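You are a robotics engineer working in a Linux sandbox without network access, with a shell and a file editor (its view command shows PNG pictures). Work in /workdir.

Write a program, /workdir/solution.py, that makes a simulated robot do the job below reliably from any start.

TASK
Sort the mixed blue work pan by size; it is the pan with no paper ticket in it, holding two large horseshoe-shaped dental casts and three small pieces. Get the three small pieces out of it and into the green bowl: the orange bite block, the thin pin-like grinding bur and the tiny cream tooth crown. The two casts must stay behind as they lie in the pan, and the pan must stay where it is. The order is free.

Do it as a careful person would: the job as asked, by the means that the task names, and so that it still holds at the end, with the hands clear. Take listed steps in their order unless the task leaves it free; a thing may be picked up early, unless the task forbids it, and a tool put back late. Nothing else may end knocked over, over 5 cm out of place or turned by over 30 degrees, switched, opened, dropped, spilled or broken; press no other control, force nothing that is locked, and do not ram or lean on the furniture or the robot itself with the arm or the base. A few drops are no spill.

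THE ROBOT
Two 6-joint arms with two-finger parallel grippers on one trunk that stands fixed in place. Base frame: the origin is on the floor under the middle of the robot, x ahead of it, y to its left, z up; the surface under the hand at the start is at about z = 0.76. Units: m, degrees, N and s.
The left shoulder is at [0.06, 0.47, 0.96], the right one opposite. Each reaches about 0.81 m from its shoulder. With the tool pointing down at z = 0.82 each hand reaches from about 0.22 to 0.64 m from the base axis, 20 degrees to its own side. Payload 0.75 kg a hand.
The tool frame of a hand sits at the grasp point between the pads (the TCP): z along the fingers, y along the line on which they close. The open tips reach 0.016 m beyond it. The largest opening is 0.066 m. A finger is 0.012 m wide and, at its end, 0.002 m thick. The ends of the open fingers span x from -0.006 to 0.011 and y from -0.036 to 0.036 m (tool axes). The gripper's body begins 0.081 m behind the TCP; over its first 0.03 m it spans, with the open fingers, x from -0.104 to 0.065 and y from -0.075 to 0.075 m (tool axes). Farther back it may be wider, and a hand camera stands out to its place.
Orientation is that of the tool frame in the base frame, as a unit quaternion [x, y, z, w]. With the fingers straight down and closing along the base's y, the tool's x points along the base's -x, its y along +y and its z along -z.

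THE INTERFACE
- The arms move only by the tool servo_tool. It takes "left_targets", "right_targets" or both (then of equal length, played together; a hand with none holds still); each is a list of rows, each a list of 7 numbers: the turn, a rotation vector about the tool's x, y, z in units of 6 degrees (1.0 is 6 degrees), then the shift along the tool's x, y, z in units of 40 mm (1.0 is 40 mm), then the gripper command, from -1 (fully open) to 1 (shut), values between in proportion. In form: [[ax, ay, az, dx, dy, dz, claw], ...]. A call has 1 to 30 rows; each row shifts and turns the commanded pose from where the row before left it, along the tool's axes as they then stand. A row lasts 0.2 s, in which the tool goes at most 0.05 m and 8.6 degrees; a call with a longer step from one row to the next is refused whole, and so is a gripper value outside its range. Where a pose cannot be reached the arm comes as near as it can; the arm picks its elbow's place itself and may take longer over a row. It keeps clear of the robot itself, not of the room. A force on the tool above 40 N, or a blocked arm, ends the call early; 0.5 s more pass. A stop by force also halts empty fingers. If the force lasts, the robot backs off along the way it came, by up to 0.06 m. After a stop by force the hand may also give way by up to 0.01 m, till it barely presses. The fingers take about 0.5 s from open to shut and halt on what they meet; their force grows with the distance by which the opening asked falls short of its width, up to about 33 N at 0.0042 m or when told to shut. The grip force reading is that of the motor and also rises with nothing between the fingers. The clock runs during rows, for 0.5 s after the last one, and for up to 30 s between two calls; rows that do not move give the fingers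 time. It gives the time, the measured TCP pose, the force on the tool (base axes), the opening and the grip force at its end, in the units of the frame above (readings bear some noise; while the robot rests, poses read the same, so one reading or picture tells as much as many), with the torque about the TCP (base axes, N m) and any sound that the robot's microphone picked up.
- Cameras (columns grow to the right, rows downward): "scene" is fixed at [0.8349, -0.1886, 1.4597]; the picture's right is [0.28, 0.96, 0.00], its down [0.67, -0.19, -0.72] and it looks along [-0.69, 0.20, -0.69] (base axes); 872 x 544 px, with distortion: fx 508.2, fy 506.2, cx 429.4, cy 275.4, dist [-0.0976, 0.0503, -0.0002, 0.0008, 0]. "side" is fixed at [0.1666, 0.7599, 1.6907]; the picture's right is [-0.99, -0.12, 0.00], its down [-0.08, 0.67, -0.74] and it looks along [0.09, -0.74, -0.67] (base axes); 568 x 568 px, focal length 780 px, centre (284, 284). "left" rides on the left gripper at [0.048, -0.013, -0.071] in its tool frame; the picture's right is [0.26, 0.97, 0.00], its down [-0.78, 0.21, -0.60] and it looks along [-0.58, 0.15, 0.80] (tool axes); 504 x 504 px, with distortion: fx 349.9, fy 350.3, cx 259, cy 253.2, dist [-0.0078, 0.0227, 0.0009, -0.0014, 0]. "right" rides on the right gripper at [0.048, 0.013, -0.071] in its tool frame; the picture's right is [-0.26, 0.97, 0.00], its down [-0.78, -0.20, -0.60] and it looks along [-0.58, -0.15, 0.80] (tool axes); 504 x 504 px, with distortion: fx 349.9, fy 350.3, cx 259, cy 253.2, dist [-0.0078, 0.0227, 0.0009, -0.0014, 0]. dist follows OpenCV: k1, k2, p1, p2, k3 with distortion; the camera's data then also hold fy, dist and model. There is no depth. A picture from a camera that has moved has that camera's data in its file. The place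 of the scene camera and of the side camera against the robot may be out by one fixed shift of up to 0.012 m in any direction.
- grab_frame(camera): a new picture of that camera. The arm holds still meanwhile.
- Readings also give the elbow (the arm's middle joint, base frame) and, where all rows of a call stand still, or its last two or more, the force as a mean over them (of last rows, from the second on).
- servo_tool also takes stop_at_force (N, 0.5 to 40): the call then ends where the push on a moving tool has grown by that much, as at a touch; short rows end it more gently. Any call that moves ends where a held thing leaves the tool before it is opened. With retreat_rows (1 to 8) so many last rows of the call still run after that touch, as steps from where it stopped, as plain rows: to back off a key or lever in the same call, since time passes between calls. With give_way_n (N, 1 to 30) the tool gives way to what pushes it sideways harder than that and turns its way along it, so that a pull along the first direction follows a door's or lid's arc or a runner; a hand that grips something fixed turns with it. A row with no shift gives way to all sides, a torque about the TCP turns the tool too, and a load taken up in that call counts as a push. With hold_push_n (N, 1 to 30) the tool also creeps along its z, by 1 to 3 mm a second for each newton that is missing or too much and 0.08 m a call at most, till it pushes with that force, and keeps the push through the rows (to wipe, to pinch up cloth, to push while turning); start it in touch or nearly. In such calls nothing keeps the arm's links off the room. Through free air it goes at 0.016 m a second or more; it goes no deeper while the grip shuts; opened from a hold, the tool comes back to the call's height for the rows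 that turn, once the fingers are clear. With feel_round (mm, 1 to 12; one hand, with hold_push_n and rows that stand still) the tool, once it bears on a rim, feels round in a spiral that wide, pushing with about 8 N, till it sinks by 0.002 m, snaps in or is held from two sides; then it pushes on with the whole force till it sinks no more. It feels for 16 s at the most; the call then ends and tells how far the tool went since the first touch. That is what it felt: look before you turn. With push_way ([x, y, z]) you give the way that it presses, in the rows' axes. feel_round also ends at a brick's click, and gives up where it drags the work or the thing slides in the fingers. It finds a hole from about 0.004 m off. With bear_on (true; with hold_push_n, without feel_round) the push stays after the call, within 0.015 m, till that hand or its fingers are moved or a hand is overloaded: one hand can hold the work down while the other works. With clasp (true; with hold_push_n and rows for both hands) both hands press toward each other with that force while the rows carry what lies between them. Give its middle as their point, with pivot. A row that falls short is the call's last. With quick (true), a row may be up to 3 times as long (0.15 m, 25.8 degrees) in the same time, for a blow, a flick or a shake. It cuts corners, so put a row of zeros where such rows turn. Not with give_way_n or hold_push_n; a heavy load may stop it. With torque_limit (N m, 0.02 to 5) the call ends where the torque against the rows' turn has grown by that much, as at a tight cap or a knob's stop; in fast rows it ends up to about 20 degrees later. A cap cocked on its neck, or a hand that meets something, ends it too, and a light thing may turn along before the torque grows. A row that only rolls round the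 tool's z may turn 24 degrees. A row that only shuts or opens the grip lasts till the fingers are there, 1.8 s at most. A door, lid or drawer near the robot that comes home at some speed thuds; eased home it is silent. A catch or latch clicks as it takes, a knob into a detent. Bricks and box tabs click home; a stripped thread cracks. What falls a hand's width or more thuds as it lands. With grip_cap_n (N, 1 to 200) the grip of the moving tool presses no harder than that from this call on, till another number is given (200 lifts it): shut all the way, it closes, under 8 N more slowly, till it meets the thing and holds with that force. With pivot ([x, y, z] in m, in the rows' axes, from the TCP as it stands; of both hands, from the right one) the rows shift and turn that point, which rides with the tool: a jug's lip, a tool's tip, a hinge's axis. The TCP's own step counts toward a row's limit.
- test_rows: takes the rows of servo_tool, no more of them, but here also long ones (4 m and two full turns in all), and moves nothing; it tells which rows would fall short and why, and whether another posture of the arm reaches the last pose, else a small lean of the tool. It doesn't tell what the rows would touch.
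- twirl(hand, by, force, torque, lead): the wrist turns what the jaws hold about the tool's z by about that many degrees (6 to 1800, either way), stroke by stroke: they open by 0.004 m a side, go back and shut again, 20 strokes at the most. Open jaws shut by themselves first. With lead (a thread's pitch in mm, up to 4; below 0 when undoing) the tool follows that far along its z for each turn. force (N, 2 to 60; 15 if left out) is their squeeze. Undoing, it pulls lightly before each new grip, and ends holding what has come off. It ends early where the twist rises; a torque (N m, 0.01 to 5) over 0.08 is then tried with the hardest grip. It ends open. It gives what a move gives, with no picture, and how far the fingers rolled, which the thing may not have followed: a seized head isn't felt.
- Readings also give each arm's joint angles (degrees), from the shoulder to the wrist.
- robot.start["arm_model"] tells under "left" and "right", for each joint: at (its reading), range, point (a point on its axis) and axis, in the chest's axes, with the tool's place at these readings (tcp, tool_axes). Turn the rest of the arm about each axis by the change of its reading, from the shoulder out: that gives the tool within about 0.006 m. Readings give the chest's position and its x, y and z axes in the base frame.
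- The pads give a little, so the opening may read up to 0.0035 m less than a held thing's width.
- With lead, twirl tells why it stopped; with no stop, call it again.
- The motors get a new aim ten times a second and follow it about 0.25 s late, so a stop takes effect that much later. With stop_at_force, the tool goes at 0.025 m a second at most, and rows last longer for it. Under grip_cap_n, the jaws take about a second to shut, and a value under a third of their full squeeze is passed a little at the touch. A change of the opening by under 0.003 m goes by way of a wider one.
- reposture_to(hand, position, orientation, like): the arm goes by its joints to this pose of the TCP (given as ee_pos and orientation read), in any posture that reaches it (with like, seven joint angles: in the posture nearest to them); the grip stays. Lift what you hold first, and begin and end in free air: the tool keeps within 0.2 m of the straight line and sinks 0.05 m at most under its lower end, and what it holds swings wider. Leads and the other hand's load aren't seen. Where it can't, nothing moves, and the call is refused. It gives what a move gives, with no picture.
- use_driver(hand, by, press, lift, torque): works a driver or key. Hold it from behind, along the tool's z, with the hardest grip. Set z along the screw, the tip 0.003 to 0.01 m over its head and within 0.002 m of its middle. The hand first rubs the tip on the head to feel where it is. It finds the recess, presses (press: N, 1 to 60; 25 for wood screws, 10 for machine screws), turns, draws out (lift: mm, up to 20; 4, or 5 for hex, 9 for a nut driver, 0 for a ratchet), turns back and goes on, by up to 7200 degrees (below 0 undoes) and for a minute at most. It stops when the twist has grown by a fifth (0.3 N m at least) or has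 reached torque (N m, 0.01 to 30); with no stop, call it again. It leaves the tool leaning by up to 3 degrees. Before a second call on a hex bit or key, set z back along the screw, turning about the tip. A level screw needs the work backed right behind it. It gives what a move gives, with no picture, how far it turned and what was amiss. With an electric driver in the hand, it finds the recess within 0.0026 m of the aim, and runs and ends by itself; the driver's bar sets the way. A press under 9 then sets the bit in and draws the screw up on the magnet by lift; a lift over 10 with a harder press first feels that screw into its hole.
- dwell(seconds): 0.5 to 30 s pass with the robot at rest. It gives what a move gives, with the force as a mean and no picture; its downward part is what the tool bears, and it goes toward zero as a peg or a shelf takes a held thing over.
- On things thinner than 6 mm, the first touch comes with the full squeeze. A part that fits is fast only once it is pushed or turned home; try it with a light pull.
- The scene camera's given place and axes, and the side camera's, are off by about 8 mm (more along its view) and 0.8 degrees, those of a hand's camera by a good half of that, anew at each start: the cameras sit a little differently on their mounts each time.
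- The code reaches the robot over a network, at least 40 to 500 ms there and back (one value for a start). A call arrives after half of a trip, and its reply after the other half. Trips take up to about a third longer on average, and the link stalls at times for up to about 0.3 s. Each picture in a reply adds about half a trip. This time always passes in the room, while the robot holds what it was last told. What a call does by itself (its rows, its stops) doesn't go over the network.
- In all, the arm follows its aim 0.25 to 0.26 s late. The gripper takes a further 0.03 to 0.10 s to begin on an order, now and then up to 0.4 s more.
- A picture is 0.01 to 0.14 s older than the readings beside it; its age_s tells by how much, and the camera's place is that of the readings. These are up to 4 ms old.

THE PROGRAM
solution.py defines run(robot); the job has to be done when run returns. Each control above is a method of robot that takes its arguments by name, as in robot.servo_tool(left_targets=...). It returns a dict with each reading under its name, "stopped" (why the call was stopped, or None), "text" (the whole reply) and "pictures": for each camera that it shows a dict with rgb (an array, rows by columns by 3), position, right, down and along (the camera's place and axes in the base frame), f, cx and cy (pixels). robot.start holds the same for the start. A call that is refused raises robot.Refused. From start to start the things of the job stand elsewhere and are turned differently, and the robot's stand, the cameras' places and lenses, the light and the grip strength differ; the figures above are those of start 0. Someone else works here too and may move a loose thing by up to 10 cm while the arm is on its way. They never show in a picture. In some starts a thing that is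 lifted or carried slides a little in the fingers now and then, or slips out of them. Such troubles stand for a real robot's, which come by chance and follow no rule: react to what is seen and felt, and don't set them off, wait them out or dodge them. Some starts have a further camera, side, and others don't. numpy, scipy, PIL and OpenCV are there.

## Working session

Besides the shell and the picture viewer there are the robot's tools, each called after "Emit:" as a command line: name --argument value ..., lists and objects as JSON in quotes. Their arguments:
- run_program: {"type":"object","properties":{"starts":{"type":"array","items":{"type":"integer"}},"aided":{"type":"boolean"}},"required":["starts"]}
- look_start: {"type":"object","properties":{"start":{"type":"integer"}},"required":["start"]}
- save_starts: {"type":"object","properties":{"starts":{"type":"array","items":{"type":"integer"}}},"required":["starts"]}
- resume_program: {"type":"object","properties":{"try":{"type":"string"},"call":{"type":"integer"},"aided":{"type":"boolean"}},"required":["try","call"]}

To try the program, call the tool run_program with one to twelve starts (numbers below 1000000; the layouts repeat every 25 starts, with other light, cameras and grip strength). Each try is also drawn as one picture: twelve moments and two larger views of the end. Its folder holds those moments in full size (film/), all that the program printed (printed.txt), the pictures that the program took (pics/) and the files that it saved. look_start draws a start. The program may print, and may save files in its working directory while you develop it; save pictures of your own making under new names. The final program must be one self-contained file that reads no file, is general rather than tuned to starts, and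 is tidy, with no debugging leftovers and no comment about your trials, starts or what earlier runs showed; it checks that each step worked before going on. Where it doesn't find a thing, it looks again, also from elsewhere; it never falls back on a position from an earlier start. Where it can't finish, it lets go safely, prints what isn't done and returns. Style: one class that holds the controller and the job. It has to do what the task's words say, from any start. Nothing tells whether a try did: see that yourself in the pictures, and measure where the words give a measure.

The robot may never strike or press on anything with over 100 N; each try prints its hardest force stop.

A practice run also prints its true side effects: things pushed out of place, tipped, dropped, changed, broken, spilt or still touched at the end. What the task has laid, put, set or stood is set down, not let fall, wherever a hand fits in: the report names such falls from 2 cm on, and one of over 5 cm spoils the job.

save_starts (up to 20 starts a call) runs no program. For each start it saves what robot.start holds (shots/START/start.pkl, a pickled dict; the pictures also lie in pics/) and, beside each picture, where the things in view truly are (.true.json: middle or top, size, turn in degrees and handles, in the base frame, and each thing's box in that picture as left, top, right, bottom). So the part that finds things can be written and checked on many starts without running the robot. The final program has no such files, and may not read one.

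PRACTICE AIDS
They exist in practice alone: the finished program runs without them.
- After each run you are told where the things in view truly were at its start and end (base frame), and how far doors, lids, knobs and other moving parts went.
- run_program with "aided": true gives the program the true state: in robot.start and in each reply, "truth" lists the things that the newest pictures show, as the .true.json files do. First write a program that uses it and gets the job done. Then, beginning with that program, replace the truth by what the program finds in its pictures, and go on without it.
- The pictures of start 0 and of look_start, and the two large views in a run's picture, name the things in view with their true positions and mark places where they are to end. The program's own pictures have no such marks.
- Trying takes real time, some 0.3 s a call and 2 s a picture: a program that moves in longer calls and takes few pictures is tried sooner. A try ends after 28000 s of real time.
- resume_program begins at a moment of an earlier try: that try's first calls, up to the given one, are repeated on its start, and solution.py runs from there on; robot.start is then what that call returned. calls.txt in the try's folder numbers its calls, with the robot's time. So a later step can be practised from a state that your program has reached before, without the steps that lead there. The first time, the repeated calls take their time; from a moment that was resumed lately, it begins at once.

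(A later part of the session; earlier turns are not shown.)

```bash
cd /workdir; ls; ls dev; wc -l src/*; cat dev/mk.sh; cat src/p0_head.py
```

```text
dev
pics
runs
shots
solution.py
src
start0
a1.py
a10.py
a10_lib.py
a11.py
a12.py
a2.py
a3.py
a4.py
a5.py
a6.py
a7.py
a8.py
a9.py
b1.py
base0.py
casts.png
cfg.py
common.py
core.py
d1.py
d2.py
d3.py
d3.sh
ed.py
f1.py
geo.py
h2.py
hist.py
hook.py
hook_shuffle.py
kin.py
lamp.py
m1.png
m2.png
m3.png
m_bi.png
m_bu.png
m_cr.png
mk.sh
mkset.py
mont.py
poses.pkl
rep.py
src_v1
t1.py
t_dbg.py
t_locate.py
t_map.py
t_mock.py
t_plan.py
t_replay0.py
tab.py
viz.py
vl.py
  244 src/p0_head.py
   76 src/p1_kin.py
  340 src/p2_est.py
  110 src/p3_det.py
  289 src/p4_move.py
  208 src/p5_job.py
 1267 total
#!/bin/bash
# mk.sh [hookfile]: builds dev/core.py (final form) and solution.py (with dev hooks if given)
cd /workdir; cat src/p?_*.py > dev/core.py
if [ -n "$1" ]; then cat dev/core.py "$@" > solution.py; fi
"""Moves the bite block, the bur and the crown out of the blue work pan into the green bowl."""
from collections import namedtuple
from itertools import product
from types import SimpleNamespace

import cv2
import numpy as np
from scipy.spatial.transform import Rotation

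HANDS = ("left", "right")
FIXED_CAMERAS = ("scene", "side")
TABLE = 0.76

# The pan in its own frame: origin on the table under its middle, y along it, the low end at -y.
PAN_RIM, PAN_OUT, PAN_IN = 0.0815, 0.0775, 0.0746
PAN_LIP, PAN_SLOPE, PAN_FLOOR_END, PAN_END = -0.1695, -0.0935, 0.160, 0.1645
PAN_FLOOR, PAN_LIP_HEIGHT, PAN_HEIGHT = 0.003, 0.032, 0.075
CAST_HEIGHT = 0.031

# The bowl: its inner radius at some heights over the table, and its rim.
BOWL_HEIGHTS, BOWL_RADII = (0.004, 0.018, 0.045, 0.085), (0.028, 0.039, 0.051, 0.060)
BOWL_FLOOR, BOWL_HEIGHT, BOWL_RIM = 0.004, 0.085, 0.0635

# The gripper in the tool frame: the point between its tips, and the outline of a shut finger.
TIP = np.array([0.004, 0.0, 0.0152])
FINGER = np.array([(0.0188, 0.0238, -0.035), (0.0088, 0.0018, 0.0152), (0.0088, 0.0, 0.0152),
                   (-0.001, 0.0, 0.0152), (-0.0208, 0.0053, -0.04)])
FULL_OPENING = 0.066

# A way to take a piece: the angle of the fingers to its length, by how many degrees they may well be
# turned and rolled against it and how far shifted along it, the opening, and the cost of this way.
Way = namedtuple("Way", "angle skew roll slide opening cost")

# Each piece: its size as it lies; the heights at which its outline is sought, the probes that pair a
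# point on it with points beside it, and the merit of a sure find; the force to hold it with, the
# height of the tips over the floor and the ways to take it.
PIECES = {
    "bur": SimpleNamespace(
        size=(0.027, 0.0024, 0.003), levels=[0.0015], sure=0.55,
        probes=([((x, 0), (x, 0.003), (x, -0.003)) for x in np.linspace(-0.012, 0.012, 13)]
                + [((0.011 * s, 0), (x * s, 0)) for x in (0.016, 0.0175, 0.02) for s in (-1, 1)]),
        force=200, tips=0.0, ways=[Way(0, 15, 4, 0.003, 0.014, 0), Way(90, 10, 1.5, 0.001, 0.038, 12)]),
    "crown": SimpleNamespace(
        size=(0.010, 0.010, 0.010), levels=[0.002, 0.008], sure=0.7,
        probes=[np.outer((0.0028, r), (np.cos(a), np.sin(a)))
                for r in (0.008, 0.0115) for a in np.radians(np.arange(0, 360, 22.5))],
        force=12, tips=0.0025, ways=[Way(0, None, 6, 0.001, 0.025, 0), Way(0, None, 6, 0.001, 0.019, 3)]),
    "bite block": SimpleNamespace(
        size=(0.050, 0.026, 0.012), levels=[0.002, 0.011], sure=0.62,
        probes=([((x, 0.0105 * s), (x, 0.0165 * s)) for x in np.linspace(-0.018, 0.018, 7) for s in (-1, 1)]
                + [((0.019 * s, y), (0.027 * s, y)) for y in np.linspace(-0.009, 0.009, 4) for s in (-1, 1)]),
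        force=15, tips=0.003, ways=[Way(0, 6, 4, 0.005, 0.046, 0), Way(0, 5, 4, 0.005, 0.037, 2),
                                    Way(90, 5, 2.5, 0.003, 0.063, 5)]),
}
FAINT = 0.45
RELEASE_GAP = 0.010
LEAST_ROOM = 0.002
ROUNDS = 3

# Heights of the tips over the table. The hands stay low, as a lamp hangs over the bench.
PARK_HEIGHT, ENTRY_HEIGHT, CARRY_HEIGHT = 0.16, 0.14, 0.105
HOVER = 0.04

# From where to look into the pan: the hand's turn, and its place across and along the pan.
VIEWPOINTS = ((0, -0.015, 0.04), (0, -0.05, 0.01), (-1.3, -0.015, 0.04), (1.3, -0.015, 0.01),
              (0, 0.02, -0.03), (0, -0.015, -0.09))

# Near full stretch the joints' friction reads as a large force, so the wrist stays this far in.
EASY_STRETCH, MOST_STRETCH = 0.90, 0.955

# Per joint: half of the band within which friction holds it still, and the band's middle.
DEAD_BAND = np.radians([0.17, 1.16, 0.4, 0.1, 0.22, 0.13])
SAG = np.radians([0.0, -0.77, 0.12, 0.05, -0.2, 0.0])

# The estimated state: pan, bowl, the error of each camera's mount and of each arm's joint readings.
STATE = {"pan": np.arange(0, 3), "bowl": np.arange(3, 5), "scene": np.arange(5, 11),
         "side": np.arange(11, 17), "left": np.arange(17, 23), "right": np.arange(23, 29),
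         "left arm": np.arange(29, 35), "right arm": np.arange(35, 41)}
PAN_SPREAD, BOWL_SPREAD = np.array([0.012, 0.012, 0.05]), np.array([0.012, 0.012])
JOINT_SPREAD, TIP_SPREAD, MOUNT_SPREAD = np.radians([2.0, 1.0, 1.5, 4.0, 2.5, 2.0]), 0.008, 0.0004
SPREAD = np.r_[PAN_SPREAD, BOWL_SPREAD, ([0.01] * 3 + [0.01] * 3) * 2,
               ([0.006] * 3 + [MOUNT_SPREAD] * 3) * 2, JOINT_SPREAD, JOINT_SPREAD]

# The shifts of a hand's camera on its mount that are tried against the outline of the fingers.
MOUNT_SHIFTS = 0.0007 * np.array([cell for cell in product(range(-21, 22), repeat=3) if np.dot(cell, cell) < 450])

DOWN = np.diag([-1.0, 1.0, -1.0, 1.0])

# The pictures that are laid flat: the size of a cell, half their extent and the floor's height.
CELL = 0.0005
PLAN_SIZE = {"pan": np.array([0.085, 0.17]), "bowl": np.array([0.05, 0.05])}
FLOOR = {"pan": PAN_FLOOR, "bowl": BOWL_FLOOR}

inv = np.linalg.inv
norm = np.linalg.norm


def frame(turn=(0, 0, 0), shift=(0, 0, 0)):
    """The 4 x 4 transform with this rotation vector and shift."""
    result = np.eye(4)
    result[:3, :3] = cv2.Rodrigues(np.array(turn, float))[0]
    result[:3, 3] = shift
    return result


def placed(pose, position):
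    """The pose with its orientation kept, at another position."""
    result = pose.copy()
    result[:3, 3] = position
    return result


def raised(pose, height):
    return frame(shift=(0, 0, height)) @ pose


def backed(pose, distance):
    """The tool's pose, drawn back along its fingers."""
    return pose @ frame(shift=(0, 0, -distance))


def turn_of(pose):
    return Rotation.from_matrix(pose[:3, :3]).as_rotvec()


def apply(pose, points):
    return np.asarray(points, float) @ pose[:3, :3].T + pose[:3, 3]


def unit(vectors):
    return vectors / (norm(vectors, axis=-1, keepdims=True) + 1e-12)


def wrapped(angle):
    return (angle + np.pi) % (2 * np.pi) - np.pi


def disc(radius):
    return cv2.getStructuringElement(cv2.MORPH_ELLIPSE, (2 * radius + 1,) * 2)


def sample(image, pixels, outside=np.nan):
    """The image at a two-dimensional array of pixel positions."""
    return cv2.remap(image, pixels.astype(np.float32), None, cv2.INTER_LINEAR,
                     borderMode=cv2.BORDER_CONSTANT, borderValue=(outside,) * 3)


def warmth(rgb):
    """How orange these colours are."""
    red, green, blue = np.moveaxis(rgb, -1, 0)
    return (red - blue) / (red + 20) * (red > green)


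def filled(colour_map):
    """The regions of a colour map, with their holes filled."""
    mask = (colour_map > 0.35).astype(np.uint8)
    contours = cv2.findContours(mask, cv2.RETR_EXTERNAL, cv2.CHAIN_APPROX_SIMPLE)[0]
    return cv2.drawContours(mask, contours, -1, 1, cv2.FILLED)


def project(picture, camera, points):
    """Pixels of the points, for a camera whose pose is given in the points' frame."""
    local = (points - camera[:3, 3]) @ camera[:3, :3]
    depth = np.maximum(local[..., 2], 1e-3)
    x, y = local[..., 0] / depth, local[..., 1] / depth
    k1, k2, p1, p2, k3 = picture.get("dist", np.zeros(5))
    r = np.minimum(x * x + y * y, 2.0)
    u = x * k + 2 * p1 * x * y + p2 * (r + 2 * x * x)
    v = y * k + 2 * p2 * x * y + p1 * (r + 2 * y * y)
    return np.stack([picture["f"] * u + picture["cx"],
                     picture.get("fy", picture["f"]) * v + picture["cy"]], -1)


def outward_normals(picture, camera, points, along, outward):
    """The normals, in the picture, of edges that run along and face outward at the points."""
    pixels, ahead, away = (project(picture, camera, points + 1e-3 * step) for step in (0, along, outward))
    normals = unit(ahead - pixels)[:, ::-1] * (-1, 1)
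    return normals * np.sign(((away - pixels) * normals).sum(1, keepdims=True))


def step_table(image, pixels, normals, reach, width):
    """How much the image falls along each normal, at every offset from -reach to reach."""
    offsets = np.arange(-reach - width, reach + width + 1)
    profile = sample(image, pixels[:, None] + offsets[None, :, None] * normals[:, None])
    n = 2 * reach + 1
    table = sum(profile[:, i:i + n] - profile[:, width + 1 + i:width + 1 + i + n]
                for i in range(width)) / width
    return np.nan_to_num(table if table.ndim == 2 else norm(table, axis=2))


def strongest_step(image, pixels, normals, reach, width):
    """Offset and size of the strongest step along each normal, near ones preferred."""
    table = step_table(image, pixels, normals, reach, width)
    best = (table * (1 - 0.3 * np.linspace(-1, 1, 2 * reach + 1) ** 2)).argmax(1)
    best = np.clip(best, 1, 2 * reach - 1)
    before, at, after = (table[np.arange(len(best)), best + i] for i in (-1, 0, 1))
    fraction = 0.5 * (before - after) / np.minimum(before - 2 * at + after, -1e-6)
    return best - reach + np.clip(fraction, -1, 1), at


def line_points(lines, spacing, least=2):
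    """Evenly spaced points on the lines, and the direction of the line at each."""
    points, directions = [], []
    for a, b in np.array(lines, float):
        n = max(least, int(norm(b - a) / spacing))
        points.append(a + np.outer((np.arange(n) + 0.5) / n, b - a))
        directions.append(np.tile(unit(b - a), (n, 1)))
    return np.vstack(points), np.vstack(directions)


def pan_wall_height(y):
    return np.interp(y, [PAN_LIP, PAN_SLOPE], [PAN_LIP_HEIGHT, PAN_HEIGHT])


def pan_hit(origin, rays, half_width):
    """How many of its own lengths each ray goes before it meets the pan, in the pan's frame."""
    nearest = np.full(len(rays), np.inf)
    walls = ((0, half_width), (0, -half_width), (1, PAN_END), (1, PAN_LIP + 0.002), (2, PAN_FLOOR))
    for axis, level in walls:
        length = (level - origin[axis]) / np.where(rays[:, axis] == 0, 1e-9, rays[:, axis])
        x, y, z = (origin + length[:, None] * rays).T
        hit = ((length > 0) & (abs(x) < half_width + 1e-6) & (y > PAN_LIP) & (y < PAN_END + 1e-6)
               & (z > 0) & (z < pan_wall_height(y)))
        nearest = np.where(hit, np.minimum(nearest, length), nearest)
    return nearest


class PanSorter:
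    """Finds the pan and the bowl, keeps the arms calibrated on them and moves the pieces."""

    def __init__(self, robot):
        self.robot = robot
        self.reading = robot.start
        self.random = np.random.default_rng(0)
        self.state = np.zeros(len(SPREAD))
        self.covariance = np.diag(SPREAD ** 2)
        self.arms = {hand: self.make_arm(hand) for hand in HANDS}
        self.working_hand = None
        self.spots = {}
        self.cast_votes = 0
        self.cast_distance = None
        self.delivered = []
```

```bash
cd /workdir; cat src/p4_move.py
```

```text
    # ---- Moving ----

    def send(self, hand, rows, **options):
        """Play the rows; returns why they were stopped, if they were."""
        claw = float(np.clip(1 - 2 * self.arms[hand].opening / FULL_OPENING, -1, 1))
        rows = [[float(value) for value in row] + [claw] for row in rows]
        for first in range(0, len(rows), 30):
            self.reading = self.robot.servo_tool(**{hand + "_targets": rows[first:first + 30]}, **options)
            if self.reading["stopped"]:
                return self.reading["stopped"]
        return None

    def rows_through(self, hand, commands):
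        """The rows that take the commanded pose through these sets of joint angles."""
        poses, rows = [self.forward(hand, joints)[0] for joints in commands], []
        for before, after in zip(poses, poses[1:]):
            change = inv(before) @ after
            turn, shift = turn_of(change), change[:3, 3]
            parts = 1 + int(max(norm(shift) / 0.045, np.degrees(norm(turn)) / 8))
            for i in range(parts):
                along = frame(turn * i / parts)[:3, :3].T @ shift
                rows.append(np.r_[np.degrees(turn) / 6, along / 0.04] / parts)
        return rows + [np.zeros(6)]

    def move(self, hand, *targets, step=0.02):
        """Lead the tips in straight lines through these poses; returns why it stopped, if it did.

        Friction holds each joint still within a band round its command, so the command of a joint
        that turns back first jumps across that band, which is learnt from how the moves end."""
        arm, error = self.arms[hand], self.state[STATE[hand + " arm"]]
        joints = self.read_joints(hand)
        here = self.tips(hand)
        to_tool = inv(here) @ self.forward(hand, joints + error)[0]
        slack, way = arm.slack, np.zeros(6)
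        commands, run = [joints + SAG + slack], np.zeros(6)
        for target in targets:
            turn, shift = turn_of(inv(here) @ target), target[:3, 3] - here[:3, 3]
            parts = 1 + int(max(norm(shift) / step, np.degrees(norm(turn)) / (300 * step)))
            for share in np.arange(1, parts + 1) / parts:
                pose = placed(here @ frame(turn * share), here[:3, 3] + share * shift)
                pose = self.leaned(hand, pose, MOST_STRETCH + 0.01)
                wanted = self.inverse(hand, pose @ to_tool, joints + error) - error
                moving = abs(wanted - joints) > np.radians(0.04)
                turning = moving & (np.sign(wanted - joints) != way)
                way = np.where(moving, np.sign(wanted - joints), way)
                run = np.where(turning, 0, run) + abs(wanted - joints)
                slack = np.where(moving, way * arm.band, slack)
                if turning.any() and share * parts < 1.5:
                    commands.append(joints + SAG + slack)
                joints = wanted
                commands.append(joints + SAG + slack)
            here = pose

        stopped = self.send(hand, self.rows_through(hand, commands))
        if stopped:
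            arm.slack = -SAG
            return stopped
        short = joints - self.read_joints(hand)
        lesson = short * (run > np.radians(0.15))
        arm.band = np.clip(arm.band + 0.15 * way * lesson, 0.7 * DEAD_BAND, DEAD_BAND + np.radians(0.3))
        arm.slack = slack + short - np.where(abs(lesson) > np.radians(0.8), 0.7, 0.35) * lesson
        return None

    def go(self, hand, *targets, step=0.02, within=0.004):
        """Move through the poses and correct until the tips are at the last one; True if they are."""
        for attempt in range(5):
            stopped = self.move(hand, *targets, step=step)
            if not self.still_holds(hand):
                return False
            tips = self.tips(hand)[:3, 3]
            if stopped:
                ends = [tips] + [target[:3, 3] for target in targets]
                detours = [norm(tips - a) + norm(b - tips) - norm(b - a) for a, b in zip(ends[1:], ends[2:])]
                if detours and min(detours) < 0.01:
                    targets = targets[1 + int(np.argmin(detours)):]
                step = min(step, 0.01)
            elif norm(tips - targets[-1][:3, 3]) < within:
                return True
            else:
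                targets = targets[-1:]
        return norm(tips - targets[-1][:3, 3]) < 2 * within

    def creep(self, hand, sideways, down, slack):
        """A small, exact step in which the shoulder takes the tips down and the wrist takes them
        sideways. The commands first go to the given places within the joints' friction bands."""
        arm, joints = self.arms[hand], self.read_joints(hand)
        tool, jacobian = self.forward(hand, joints + self.state[STATE[hand + " arm"]])
        effect = jacobian[:3] + np.cross(jacobian[3:].T, tool[:3, :3] @ TIP).T
        change = np.zeros(6)
        change[1] = -down / effect[2, 1]
        change[3:5] = np.linalg.solve(effect[:2, 3:5], sideways - effect[:2, 1] * change[1])
        commands = [joints + SAG + arm.slack, joints + change + SAG + slack]
        stopped = self.send(hand, self.rows_through(hand, commands))
        arm.slack = -SAG if stopped else slack + joints + change - self.read_joints(hand)
        return stopped

    def lower(self, hand, target, beyond=0.0):
        """Creep down to the target, or that much beyond it; True if the tips met something first."""
        arm = self.arms[hand]
        slack = np.r_[0, 0.85 * arm.band[1], 0, arm.slack[3:]]
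        held_back, free_force = 0.0, None
        for count in range(30):
            tips = self.tips(hand)[:3, 3]
            sideways, height = target[:2, 3] - tips[:2], tips[2] - target[2, 3]
            step = min(max(0.6 * (height - 0.002), 0.0015), height + beyond)
            if count < 3 and norm(sideways) > 0.0015 + 0.2 * max(height, 0):
                step = 0.0
            elif step < 0.0007:
                return False
            if self.creep(hand, 0.7 * sideways * (held_back < 0.0015), step, slack):
                return True
            slack = arm.slack.copy()
            sunk, force = tips[2] - self.tips(hand)[2, 3], self.reading[hand + "_ft_force"][2]
            held_back = max(0.0, held_back + step - sunk)
            if sunk > 0.0007 or free_force is None:
                held_back, free_force = min(held_back, 0.001), max(force, 3.0)
            elif held_back > 0.007 or (held_back > 0.002 and force > free_force + 3):
                return True
        return False

    def grip(self, hand, opening, force=200):
        """Set the fingers and wait for them; returns the opening and the force that they read."""
        self.arms[hand].opening = opening
        self.send(hand, [np.zeros(6)] * (5 if opening == 0 else 3), grip_cap_n=force)
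        return self.reading[hand + "_grip_width"], self.reading[hand + "_grip_force"]

    # ---- Choosing poses ----

    @staticmethod
    def gripper_points(hand, opening):
        """Points on the lower faces of the gripper, counted from the point between its tips, and on
        the line from there to its camera. The first twelve are the corners of the tips."""
        points = [(x * (0.005 + 0.025 * up) + 0.004 * (1 - up), side * (opening / 2 + 0.002 * out + 0.04 * up * out),
                   TIP[2] - 0.096 * up)
                  for up in np.linspace(0, 1, 13) for x in (-1, 0, 1) for side in (-1, 1) for out in (0, 1)]
        camera = np.array([0.048, 0.013 if hand == "right" else -0.013, -0.071])
        points += list(np.linspace(TIP, camera, 8)[3:])
        points += product((0.042, 0.052, 0.062), camera[1] + np.array([-0.014, 0, 0.014]), (-0.062, -0.081))
        points += product(np.linspace(-0.03, 0.03, 5), np.linspace(-0.075, 0.075, 11), [-0.081])
        points += product(np.linspace(-0.104, -0.04, 6), np.linspace(-0.04, 0.04, 5), [-0.085])
        return np.array(points) - TIP

    def clearance(self, points, name):
        """The distance of each point from the pan's walls, the bowl's wall and the casts. The other
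        pieces count too, but as they may be brushed, with some millimetres added."""
        def distance(beside, above):
            return np.hypot(beside.clip(0), above.clip(0)) + np.maximum(beside, above).clip(None, 0)

        x, y, z = np.moveaxis(apply(inv(self.frame_of("pan", self.state)), points), -1, 0)
        wall = np.maximum(abs(x) - PAN_IN, abs(y) - PAN_FLOOR_END)
        nearest = distance(np.maximum(-wall, wall - 0.007), z - pan_wall_height(y))
        if self.cast_distance is not None:
            rows, columns = self.cast_distance.shape
            beside = self.cast_distance[((y + PLAN_SIZE["pan"][1]) / CELL).astype(int).clip(0, rows - 1),
                                        ((x + PLAN_SIZE["pan"][0]) / CELL).astype(int).clip(0, columns - 1)]
            nearest = np.minimum(nearest, distance(np.where(wall < 0, beside, 1), z - CAST_HEIGHT))
        for other, spot in self.spots.items():
            if other != name:
                length, width, height = PIECES[other].size
                offset = (x - spot.place[0] + 1j * (y - spot.place[1])) * np.exp(-1j * spot.angle)
                beside = np.maximum(abs(offset.real) - length / 2, abs(offset.imag) - width / 2)
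                nearest = np.minimum(nearest, 0.005 + distance(beside, z - PAN_FLOOR - height - 0.005))
        x, y, z = np.moveaxis(apply(inv(self.frame_of("bowl", self.state)), points), -1, 0)
        radius = np.hypot(x, y)
        beside = np.maximum(np.interp(z, BOWL_HEIGHTS, BOWL_RADII) - radius, radius - BOWL_RIM)
        return np.minimum(nearest, distance(beside, z - BOWL_HEIGHT))

    def room(self, hand, name, poses, opening):
        """How far the gripper stays from everything else, at a pose of the tips or at several."""
        points = self.gripper_points(hand, opening) @ np.swapaxes(poses[..., :3, :3], -1, -2)
        return self.clearance(points + poses[..., None, :3, 3], name).min(-1)

    @staticmethod
    def leaning_poses(yaws, yaw_costs, roll):
        """Poses at these yaws with all leans, and for each a cost that favours an upright tool."""
        turn, pitch, lean = np.array(list(product(range(len(yaws)), range(-35, 36, 5), range(-6, 7)))).T
        angles = np.c_[np.asarray(yaws)[turn], np.radians(pitch), np.radians(lean * roll / 2)]
        poses = np.tile(np.eye(4), (len(turn), 1, 1))
        poses[:, :3, :3] = Rotation.from_euler("ZYX", angles).as_matrix() @ DOWN[:3, :3]
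        return poses, np.asarray(yaw_costs)[turn] + (pitch / 16) ** 2 + (lean / 2) ** 2

    def best_pose(self, hand, name, poses, costs, opening, ample):
        """Of the poses, the one that best keeps the arm bent and ample room round the gripper, and
        its cost; the cost is infinite if none will do."""
        twist, stretch = abs(self.twist(hand, poses)), self.stretch(hand, poses)
        costs = costs + (twist / 1.8) ** 2 + ((stretch - EASY_STRETCH).clip(0) / 0.03) ** 2
        costs[(stretch > MOST_STRETCH) | (twist > np.radians(155))] = np.inf
        order, pose, cost = np.argsort(costs), poses[0], np.inf
        for few in np.array_split(order, len(order) // 500 + 1):
            if costs[few[0]] >= min(cost, 20):
                break
            room = self.room(hand, name, poses[few], opening)
            totals = np.where(room < LEAST_ROOM, np.inf, costs[few] + ((ample - room).clip(0) / 0.0035) ** 2)
            if totals.min() < cost:
                pose, cost = poses[few[totals.argmin()]], totals.min()
        return pose, cost

    def straddling(self, name, hand, poses, opening, slide):
        """The poses, or one, moved to where the open fingers straddle the piece."""
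        piece, poses = PIECES[name], poses.copy()
        middle = apply(self.frame_of("pan", self.state), (*self.spots[name].place, PAN_FLOOR + piece.size[2] / 2))
        lowest = (poses[..., 2, :3] @ self.gripper_points(hand, opening)[:12].T).min(-1)
        along = (piece.tips - lowest - piece.size[2] / 2) / poses[..., 2, 2]
        poses[..., :3, 3] = middle + poses[..., :3, 2] * along[..., None] + slide * unit(poses[..., :3, 0] * (1, 1, 0))
        return poses

    def plan_grasp(self, name, hand):
        """The cheapest way for this hand to take the piece; its cost is infinite if there is none."""
        best = SimpleNamespace(cost=np.inf)
        for way, shift in product(PIECES[name].ways, (0, -1, 1, -2, 2)):
            if way.cost + shift ** 2 >= best.cost:
                continue
            if way.skew is None:
                yaws, costs = self.state[2] + np.radians(np.arange(0, 360, 15)), np.zeros(24)
            else:
                skews = np.tile(np.linspace(-3, 3, 9), 2)
                yaws = self.state[2] + self.spots[name].angle + np.radians(
                    way.angle + way.skew * skews + np.repeat([0, 180], 9))
                costs = skews ** 2
            poses, costs = self.leaning_poses(yaws, costs + way.cost + shift ** 2, way.roll)
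            poses = self.straddling(name, hand, poses, way.opening, shift * way.slide)
            pose, cost = self.best_pose(hand, name, poses, costs, way.opening, 0.013)
            if cost < best.cost:
                best = SimpleNamespace(cost=cost, pose=pose, opening=way.opening, slide=shift * way.slide,
                                       angle=self.spots[name].angle)
        return best

    def grasp_pose(self, name, hand, grasp):
        """The planned grasp, at the place where the piece was last seen."""
        return self.straddling(name, hand, grasp.pose, grasp.opening, grasp.slide)

    def release_pose(self, name, hand):
        """The pose in which the held piece is just over the bowl's floor, or over what lies there;
        None if the hand cannot get there."""
        bowl, load, tips = self.frame_of("bowl", self.state), self.arms[hand].load, self.tips(hand)
        opening = self.reading[hand + "_grip_width"] + RELEASE_GAP
        support = BOWL_FLOOR + max([PIECES[other].size[2] for other in self.delivered], default=0)
        turns = np.array([0, -0.4, 0.4, -0.8, 0.8, -1.6, 1.6])
        poses, costs = self.leaning_poses(self.yaw_of(tips) + turns, 2 * turns ** 2, 5)
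        poses, costs = poses[costs < 6], costs[costs < 6]
        shifts = np.array(list(product(*[(0, -0.005, 0.005, -0.01, 0.01)] * 2, (0, 0.004, 0.009, 0.015, 0.024))))
        costs = (costs[:, None] + ((shifts / (0.012, 0.012, 0.005)) ** 2).sum(1)).ravel()
        poses, shifts = np.repeat(poses, len(shifts), 0), np.tile(shifts, (len(poses), 1))

        turned = np.vstack([load, self.gripper_points(hand, opening)[:12]]) @ np.swapaxes(poses[:, :3, :3], 1, 2)
        shifts[:, :2] -= turned[:, :len(load), :2].mean(1)
        under = np.interp(norm(turned[..., :2] + shifts[:, None, :2], axis=2), BOWL_RADII, BOWL_HEIGHTS)
        shifts[:, 2] += (np.maximum(under, support) - turned[..., 2]).max(1) + 0.001
        poses[:, :3, 3] = apply(bowl, shifts)
        pose, cost = self.best_pose(hand, name, poses, costs, opening, 0.009)
        return pose if np.isfinite(cost) else None

    @staticmethod
    def yaw_of(pose):
        return np.arctan2(-pose[..., 1, 0], -pose[..., 0, 0])

    def twist(self, hand, pose):
        """How far the wrist is turned at a pose, or at several, from facing away from the shoulder."""
        outwards = pose[..., :2, 3] - self.arms[hand].shoulder[:2]
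        return wrapped(self.yaw_of(pose) - np.arctan2(outwards[..., 1], outwards[..., 0]))

    def turning_to(self, hand, target):
        """Poses that lead to the target, turning the way that does not wind up the wrist."""
        here = self.tips(hand)
        turn = self.twist(hand, target) - self.twist(hand, here)
        if abs(turn) < 2:
            return [target]
        halfway = frame((0, 0, self.yaw_of(here) + turn / 2)) @ DOWN
        return [self.aloft(hand, (here[:3, 3] + target[:3, 3]) / 2, halfway), target]

    def aloft(self, hand, position, like):
        """A pose in free air, turned like the given one but leaned as far as the reach asks."""
        return self.leaned(hand, placed(like, position), (EASY_STRETCH + MOST_STRETCH) / 2)

    def over_bowl(self, height):
        return apply(self.frame_of("bowl", self.state), (0, 0, height))

    def gate(self, near):
        """The point over the pan's middle part through which to go to or from a place in it."""
        pan = self.frame_of("pan", self.state)
        x, y, _ = apply(inv(pan), near)
        return apply(pan, (np.clip(x, -0.015, 0.015), np.clip(y, -0.04, 0.04), CARRY_HEIGHT))

    def facing_pan(self, hand):
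        """Upright, with the hand's camera looking across the pan and away from the shoulder."""
        pan = self.frame_of("pan", self.state)
        behind = apply(inv(pan), self.arms[hand].shoulder)[0] < 0
        return pan @ frame((0, 0, 0 if behind else np.pi)) @ DOWN
```

```bash
cd /workdir; cat src/p5_job.py; cat dev/hook.py; cat dev/hook_shuffle.py; cat dev/cfg.py
```

```text
    # ---- The job ----

    def rise(self, hand):
        """Bring the tips up out of the pan or the bowl, if they are down in one."""
        tips = self.tips(hand)
        depth = TABLE + CARRY_HEIGHT - tips[2, 3]
        if depth < 0.012:
            return True
        x, y, z = apply(inv(self.frame_of("pan", self.state)), tips[:3, 3])
        if abs(x) > PAN_OUT or abs(y) > PAN_END:
            return self.go(hand, raised(tips, depth), step=0.015)
        gate = self.aloft(hand, self.gate(tips[:3, 3]), tips)
        return self.go(hand, backed(tips, max(0, HOVER + 0.01 - z)), gate, step=0.015)

    def park(self, hand):
        """Draw the hand back towards the robot, then down and to its own side."""
        self.rise(hand)
        tips = self.tips(hand)
        if hand == self.working_hand:
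            back = self.aloft(hand, self.over_bowl(CARRY_HEIGHT + 0.01), tips)
            self.working_hand = None
        else:
            back = frame(shift=(-0.04, 0, 0)) @ tips
        self.go(hand, back, placed(back, (*back[:2, 3], TABLE + PARK_HEIGHT)), step=0.03, within=0.015)
        rest = placed(DOWN, (0.21, 0.72 * self.arms[hand].shoulder[1], TABLE + PARK_HEIGHT))
        self.go(hand, *self.turning_to(hand, rest), step=0.035, within=0.015)

    def bring(self, hand):
        """Park the other hand, and bring this one over the bowl, where it finds its bearings."""
        if hand == self.working_hand:
            return
        if self.working_hand:
            self.park(self.working_hand)
        arm = self.arms[hand]
        if arm.empty is None:
            arm.empty = self.grip(hand, 0)
        arm.opening = FULL_OPENING
        self.working_hand = hand
        for _ in range(3):
            entry = self.aloft(hand, self.over_bowl(ENTRY_HEIGHT), self.facing_pan(hand))
            self.go(hand, *self.turning_to(hand, entry), step=0.03, within=0.008)
            self.look(hand)
            if norm(self.over_bowl(ENTRY_HEIGHT) - self.tips(hand)[:3, 3]) < 0.035:
                break

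    def fly_to(self, hand, position, like):
        self.rise(hand)
        return self.go(hand, *self.turning_to(hand, self.aloft(hand, position, like)), step=0.025, within=0.006)

    def search_pan(self, hand, name):
        """Look into the pan, from several sides if need be, until the piece is seen."""
        self.rise(hand)
        self.arms[hand].opening = FULL_OPENING
        self.spots.pop(name, None)
        for turn, x, y in VIEWPOINTS:
            pan, facing = self.frame_of("pan", self.state), self.facing_pan(hand)
            self.fly_to(hand, apply(pan, (0, y, CARRY_HEIGHT)) - x * facing[:3, 0], frame((0, 0, turn)) @ facing)
            view = self.look(hand)
            self.map_casts(view)
            seen = [other for other in PIECES if other not in self.delivered and self.sight(view, other)]
            if name in seen:
                return True
        return False

    def still_holds(self, hand):
        """False if the fingers are meant to hold a piece and read as if shut on nothing."""
        arm = self.arms[hand]
        if not arm.holds:
            return True
        width, force = self.reading[hand + "_grip_width"], self.reading[hand + "_grip_force"]
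        if arm.holds == "bur":
            return width < 0.03 and (width - arm.empty[0]) / 0.0006 + (force - arm.empty[1]) / 7 > 0.8
        return 0.6 * PIECES[arm.holds].size[1] < width < 1.5 * PIECES[arm.holds].size[0]

    def line_up(self, name, hand, grasp):
        """Bring the open fingers down to just over the piece, by sight; False if it is not there
        or no longer lies so that this grasp will do."""
        low = PIECES[name].size[2] + 0.007
        self.go(hand, backed(self.grasp_pose(name, hand, grasp), HOVER), step=0.015, within=0.005)
        for attempt in range(4):
            planned = self.grasp_pose(name, hand, grasp)
            if not self.sight(self.look(hand), name):
                return False
            target = self.grasp_pose(name, hand, grasp)
            if (norm(target[:2, 3] - planned[:2, 3]) > 0.02 or self.room(hand, name, target, grasp.opening) < 0
                    or abs(wrapped(2 * (self.spots[name].angle - grasp.angle))) > np.radians(24)):
                return False
            off = norm(target[:2, 3] - self.tips(hand)[:2, 3])
            if attempt and off < 0.005:
                return True
            if off > 0.005:
                self.go(hand, raised(target, low + 0.014), step=0.012)
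            if self.lower(hand, raised(target, low)):
                return False
        return False

    def pick(self, name, hand, grasp):
        """Take the piece and lift it off the pan's floor; True if it is in the fingers."""
        piece, arm = PIECES[name], self.arms[hand]
        arm.opening = grasp.opening
        self.fly_to(hand, self.gate(grasp.pose[:3, 3]), grasp.pose)
        if not self.line_up(name, hand, grasp):
            return False

        target = self.grasp_pose(name, hand, grasp)
        touched = self.lower(hand, target, 0.008 if name == "bur" else 0.0)
        if self.tips(hand)[2, 3] > target[2, 3] + 0.0075 - piece.tips or (name == "bur" and not touched):
            return False
        self.grip(hand, 0, piece.force)
        self.loosen("pan", (0.002, 0.002, 0.01))
        arm.holds = name
        if not self.still_holds(hand):
            arm.holds = None
            self.grip(hand, grasp.opening)
            return False

        tips, spot = self.tips(hand), self.spots.pop(name)
        box = np.array(list(product((-0.5, 0.5), (-0.5, 0.5), (0, 1)))) * piece.size
        lying = self.frame_of("pan", self.state) @ frame((0, 0, spot.angle), (*spot.place, PAN_FLOOR))
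        arm.load = apply(inv(tips) @ lying, box)
        self.go(hand, backed(tips, HOVER), step=0.012, within=0.008)
        return True

    def put(self, name, hand):
        """Carry the held piece over to the bowl and set it down there; True if it was let go there."""
        arm, like = self.arms[hand], self.tips(hand)
        if not self.still_holds(hand):
            return False
        way = (self.gate(like[:3, 3]), self.over_bowl(CARRY_HEIGHT))
        self.go(hand, *(self.aloft(hand, position, like) for position in way), within=0.008)
        for _ in range(4):
            if not self.still_holds(hand):
                return False
            self.look(hand)
            target = self.release_pose(name, hand)
            if target is None:
                return False
            above = raised(target, TABLE + CARRY_HEIGHT - target[2, 3])
            near = norm(above[:3, 3] - self.tips(hand)[:3, 3]) < 0.02
            self.go(hand, *self.turning_to(hand, above))
            if near:
                break
        if self.still_holds(hand):
            self.go(hand, raised(target, 0.015), step=0.015, within=0.005)
        if self.still_holds(hand):
            self.lower(hand, target)
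        if not self.still_holds(hand):
            return False
        arm.holds = None
        self.grip(hand, self.reading[hand + "_grip_width"] + RELEASE_GAP, PIECES[name].force)
        self.loosen("bowl", (0.002, 0.002))
        self.go(hand, raised(target, 0.025), step=0.008, within=0.008)
        return True

    def in_bowl(self, name, hand):
        """Look down into the bowl; True if the piece is seen there."""
        arm, tips = self.arms[hand], self.tips(hand)
        if norm(tips[:2, 3] - self.over_bowl(0)[:2]) > 0.025:
            self.fly_to(hand, self.over_bowl(CARRY_HEIGHT), tips)
        arm.opening = max(arm.opening, 0.03)
        self.go(hand, self.aloft(hand, self.over_bowl(0.075), self.tips(hand)), step=0.015, within=0.008)
        found = self.candidates(self.look(hand), name, "bowl")
        return "bite block" not in self.delivered and any(spot.merit > PIECES[name].sure for spot in found)

    def transfer(self, name):
        """One try at getting the piece from the pan into the bowl; True if it is there."""
        if not self.search_pan(self.working_hand, name):
            return False
        grasps = {hand: self.plan_grasp(name, hand) for hand in HANDS}
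        hand = min(HANDS, key=lambda hand: grasps[hand].cost + 4 * (hand != self.working_hand))
        if not np.isfinite(grasps[hand].cost):
            return False
        if hand != self.working_hand:
            self.bring(hand)
            if not self.search_pan(hand, name):
                return False
            grasps[hand] = self.plan_grasp(name, hand)
        if not (np.isfinite(grasps[hand].cost) and self.pick(name, hand, grasps[hand])):
            return False
        if self.put(name, hand):
            return self.in_bowl(name, hand) or not self.search_pan(hand, name)
        self.arms[hand].holds = None
        return not self.search_pan(hand, name) and self.in_bowl(name, hand)

    def sort(self):
        for hand in HANDS:
            self.park(hand)
        if not self.survey_bench(["pan", "bowl"]):
            return
        gate = placed(DOWN, self.gate(self.over_bowl(0)))
        self.bring(min(HANDS, key=lambda hand: self.stretch(hand, gate)))
        for _, name, _ in product(range(ROUNDS), PIECES, range(2)):
            if name not in self.delivered and self.transfer(name):
                self.delivered.append(name)

    def run(self):
        try:
            self.sort()
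        except self.robot.Refused as refusal:
            print("The robot refused a call:", refusal)
        if self.working_hand:
            self.park(self.working_hand)
        missing = [name for name in PIECES if name not in self.delivered]
        print("Not in the bowl: " + ", ".join(missing) if missing else "All three pieces are in the bowl.")


def run(robot):
    PanSorter(robot).run()


# ======== development hooks (not in the final program) ========
import pickle, time, traceback
USE_TRUTH = False
np.set_printoptions(precision=1, suppress=True, linewidth=200, floatmode='fixed', sign=' ')
class Spy:
    def __init__(s, r): s.r = r; s.start = r.start; s.Refused = r.Refused; s.log = []; s.truth = {}; s.job = None; s.note(r.start); s.lines = []
    def note(s, o):
        for t in o.get('truth') or []: s.truth[t['name']] = t
    def __getattr__(s, name):
        def call(**kw):
            o = getattr(s.r, name)(**kw); s.note(o); j = s.job
            e = {k: v for k, v in o.items() if k != 'pictures'}
            if o.get('pictures'): e['pictures'] = {c: dict(p, rgb=cv2.imencode('.png', p['rgb'])[1]) for c, p in o['pictures'].items()}
            s.log.append(dict(call=name, kw=kw, o=e, stack=[f.name for f in traceback.extract_stack() if hasattr(PanSorter, f.name)], state=j.state.copy(), cov=j.covariance.copy(), holds={h: a.holds for h, a in j.arms.items()}, delivered=list(j.delivered)))
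            if o.get('stopped'): j.say('STOP', o['stopped'][:160])
            if 'sound' in o.get('text', '').lower(): j.say('SOUND', [l for l in o['text'].split('\n') if 'sound' in l.lower()])
            return o
        return call
NAMES = {'bite block': 'bite block', 'bur': 'grinding bur', 'crown': 'porcelain crown'}
class Dev(PanSorter):
    def say(s, *a): s.robot.lines.append(f"{len(s.robot.log):3d} {s.reading['time_s']:5.1f} " + ' '.join(map(str, a)))
    def true_spot(s, name):
        T = s.robot.truth
        if NAMES[name] not in T or 'blue work pan' not in T: return None
        P = T['blue work pan']; Tp = frame((0, 0, np.radians(P['yaw'])), (*P['centre'][:2], TABLE)); t = T[NAMES[name]]
        return SimpleNamespace(place=apply(inv(Tp), t['centre'])[:2], angle=np.radians(t['yaw'] - P['yaw'] + (90 if name == 'bur' else 0)), whole=True, z=t['centre'][2])
    def move(s, hand, *targets, **kw):
        r = super().move(hand, *targets, **kw); a = s.arms[hand]; t = s.tips(hand)
        s.say('  mv', hand[0], s.robot.log[-1]['stack'][-4:-1][0] if 0 else '/'.join(n for n in s.robot.log[-1]['stack'] if n not in ('run', 'sort', 'transfer', 'move', 'send')), 'z%.1f' % ((t[2, 3] - TABLE) * 1e3), 'err', (t[:3, 3] - targets[-1][:3, 3]) * 1e3, 'rot%.1f' % np.degrees(norm(turn_of(inv(t) @ targets[-1]))), 'F', np.round(s.reading[hand + '_ft_force']).astype(int), 'w', s.reading[hand + '_grip_width'])
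        s.robot.log[-1].update(target=targets[-1], band=a.band.copy(), slack=a.slack.copy())
        return r
    def creep(s, hand, sideways, down, slack):
        t0 = s.tips(hand); r = super().creep(hand, sideways, down, slack); t = s.tips(hand)
        s.say('  cr', hand[0], 'z%.1f' % ((t[2, 3] - TABLE) * 1e3), 'ask', np.r_[sideways, -down] * 1e3, 'got', (t[:3, 3] - t0[:3, 3]) * 1e3, 'F', np.round(s.reading[hand + '_ft_force']).astype(int), 'w', s.reading[hand + '_grip_width'])
        return r
    def look(s, hand):
        v = super().look(hand); s.say('  look', {k: (int(a), b) for k, (a, b) in v.support.items()}); 
        [e for e in s.robot.log if e['kw'].get('camera') == hand][-1].update(after=s.state.copy(), reading={k: x for k, x in s.reading.items() if k != 'pictures'})
        return v
    def sight(s, view, name):
        r = super().sight(view, name); t = s.true_spot(name)
        s.say('  sight', name, r, r and s.spots[name].place * 1e3, r and 'm%.2f' % s.spots[name].merit, 'err', r and t and (s.spots[name].place - t.place) * 1e3)
        if USE_TRUTH and t and (not r or norm(s.spots[name].place - t.place) > .006) and abs(t.place[0]) < PAN_IN:
            s.say('TRUTH USED', name); s.spots[name] = t; r = True
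        return r
    def plan_grasp(s, name, hand):
        g = super().plan_grasp(name, hand)
        if g.cost < 1e9: s.say('  plan', name, hand, g.opening, g.slide, Rotation.from_matrix(g.pose[:3, :3] @ DOWN[:3, :3]).as_euler('ZYX', degrees=True).round(), 'cost %.1f room %.0f st %.3f' % (g.cost, s.room(hand, name, g.pose, g.opening) * 1e3, s.stretch(hand, g.pose)))
        return g
def traced(name):
    def f(s, *a, **k):
        r = getattr(PanSorter, name)(s, *a, **k); s.say(name.upper(), *[x for x in a if isinstance(x, (str, float, list))], '->', r); return r
    setattr(Dev, name, f)
for _n in ('survey_bench', 'pick', 'put', 'in_bowl', 'line_up', 'search_pan', 'lower', 'grip', 'bring'): traced(_n)
def run(robot):
    spy = Spy(robot); job = Dev(spy); spy.job = job
    try: job.run()
    except Exception: print(traceback.format_exc()[-900:])
    finally:
        open('trace.txt', 'w').write('\n'.join(spy.lines) + '\n')
        start = dict(robot.start, pictures={c: dict(p, rgb=cv2.imencode('.png', p['rgb'])[1]) for c, p in robot.start['pictures'].items()})
        pickle.dump(dict(start=start, log=spy.log), open('log.pkl', 'wb'))
        print('t', job.reading['time_s'], 'calls', len(spy.log), [l[10:70] for l in spy.lines if 'False' in l and l[10] != ' ' and 'LOWER' not in l or 'STOP' in l or 'TRUTH' in l or 'SOUND' in l][:6])

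# ---- practice harness: pick a piece and put it back elsewhere in the pan, again and again ----
def h_put(s, name, hand, place, dyaw):
    arm = s.arms[hand]; like = s.tips(hand); pan = s.frame_of('pan', s.state); op = s.reading[hand + '_grip_width'] + .008
    poses, costs = s.leaning_poses(s.yaw_of(like) + dyaw + np.radians(np.arange(0, 360, 30)), 3 * wrapped(np.radians(np.arange(0, 360, 30))) ** 2, 3)
    pts = np.vstack([arm.load, s.gripper_points(hand, op)[:12]])
    for share in (1, .8, .6, .4, .2, 0):
        p = np.array([0, .05]) * (1 - share) + share * np.array(place)
        poses[:, :3, 3] = apply(pan, (*p, PAN_FLOOR + .001)); poses[:, 2, 3] -= (poses[:, 2, :3] @ pts.T).min(1)
        ok = s.clearance(arm.load @ np.swapaxes(poses[:, :3, :3], 1, 2) + poses[:, None, :3, 3], name).min(1) > .004
        pose, cost = s.best_pose(hand, name, poses, np.where(ok, costs, np.inf), op, .008)
        if cost < 12: break
    s.go(hand, s.aloft(hand, s.gate(like[:3, 3]), like), within=.008)
    s.fly_to(hand, s.gate(pose[:3, 3]), pose)
    if not s.still_holds(hand): return False
    s.go(hand, backed(pose, .04), raised(pose, .012), step=.015)
    if not s.still_holds(hand): return False
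    s.lower(hand, pose); arm.holds = None; s.grip(hand, op); s.go(hand, backed(pose, .03), step=.01, within=.008)
    return True
def h_sort(s):
    rng = np.random.default_rng(int(abs(s.reading['left_ee_pos'][0]) * 1e4) + SEED); R = s.results = []
    for hand in HANDS: s.park(hand)
    s.survey_bench(['pan', 'bowl']); gate = placed(DOWN, s.gate(s.over_bowl(0)))
    s.bring(min(HANDS, key=lambda hand: s.stretch(hand, gate))); fails = 0
    for k in range(CYCLES):
        name = WHICH[k % len(WHICH)]; s.variant = k % VARIANTS
        if fails >= 4: break
        fails += 1
        if not s.search_pan(s.working_hand, name): R.append(f'{name[:2]}:unseen'); continue
        grasps = {hand: s.plan_grasp(name, hand) for hand in HANDS}
        hand = min(HANDS, key=lambda hand: grasps[hand].cost + 4 * (hand != s.working_hand))
        if not np.isfinite(grasps[hand].cost): R.append(f'{name[:2]}:noplan'); continue
        if hand != s.working_hand: s.bring(hand); s.search_pan(hand, name); grasps[hand] = s.plan_grasp(name, hand)
        g = grasps[hand]; p0 = np.array(s.robot.truth['blue work pan']['centre']); n0 = len(s.robot.log)
        ok = s.pick(name, hand, g); w = s.reading[hand + '_grip_width']; s.robot.grab_frame(camera='scene') if TRUTHPIC else 0
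        d = norm(np.array(s.robot.truth['blue work pan']['centre']) - p0) * 1e3
        res = 'F' if not ok else 'ok' if s.still_holds(hand) and h_put(s, name, hand, PLACE(name, rng), rng.uniform(-1, 1) * YAW) else 'LOST'
        s.arms[hand].holds = None; fails *= res != 'ok'
        R.append(f"{name[:2]}{s.variant}{hand[0]}c{g.cost:.0f}:{res}" + (f'@{n0}' if res != 'ok' else '') + (f' pan{d:.0f}' if d > 4.5 else ''))
        s.say('RESULT', R[-1])
Dev.sort = h_sort
_run = run
def run(robot):
    _run(robot); print(' '.join(Dev.last.results))
_init = Dev.__init__
def _i(s, r): _init(s, r); Dev.last = s
Dev.__init__ = _i
SEED=0; CYCLES=24; WHICH=['bur']; VARIANTS=2; TRUTHPIC=False; YAW=.6
PLACE=lambda name,rng: (rng.uniform(-.03,.03),rng.uniform(.045,.065))
_grip=Dev.grip
def grip(s,hand,opening,force=200):
    if opening==0 and 'pick' in [f.name for f in traceback.extract_stack()] and s.variant==1: _grip(s,hand,0,6)
    return _grip(s,hand,opening,force)
Dev.grip=grip
```

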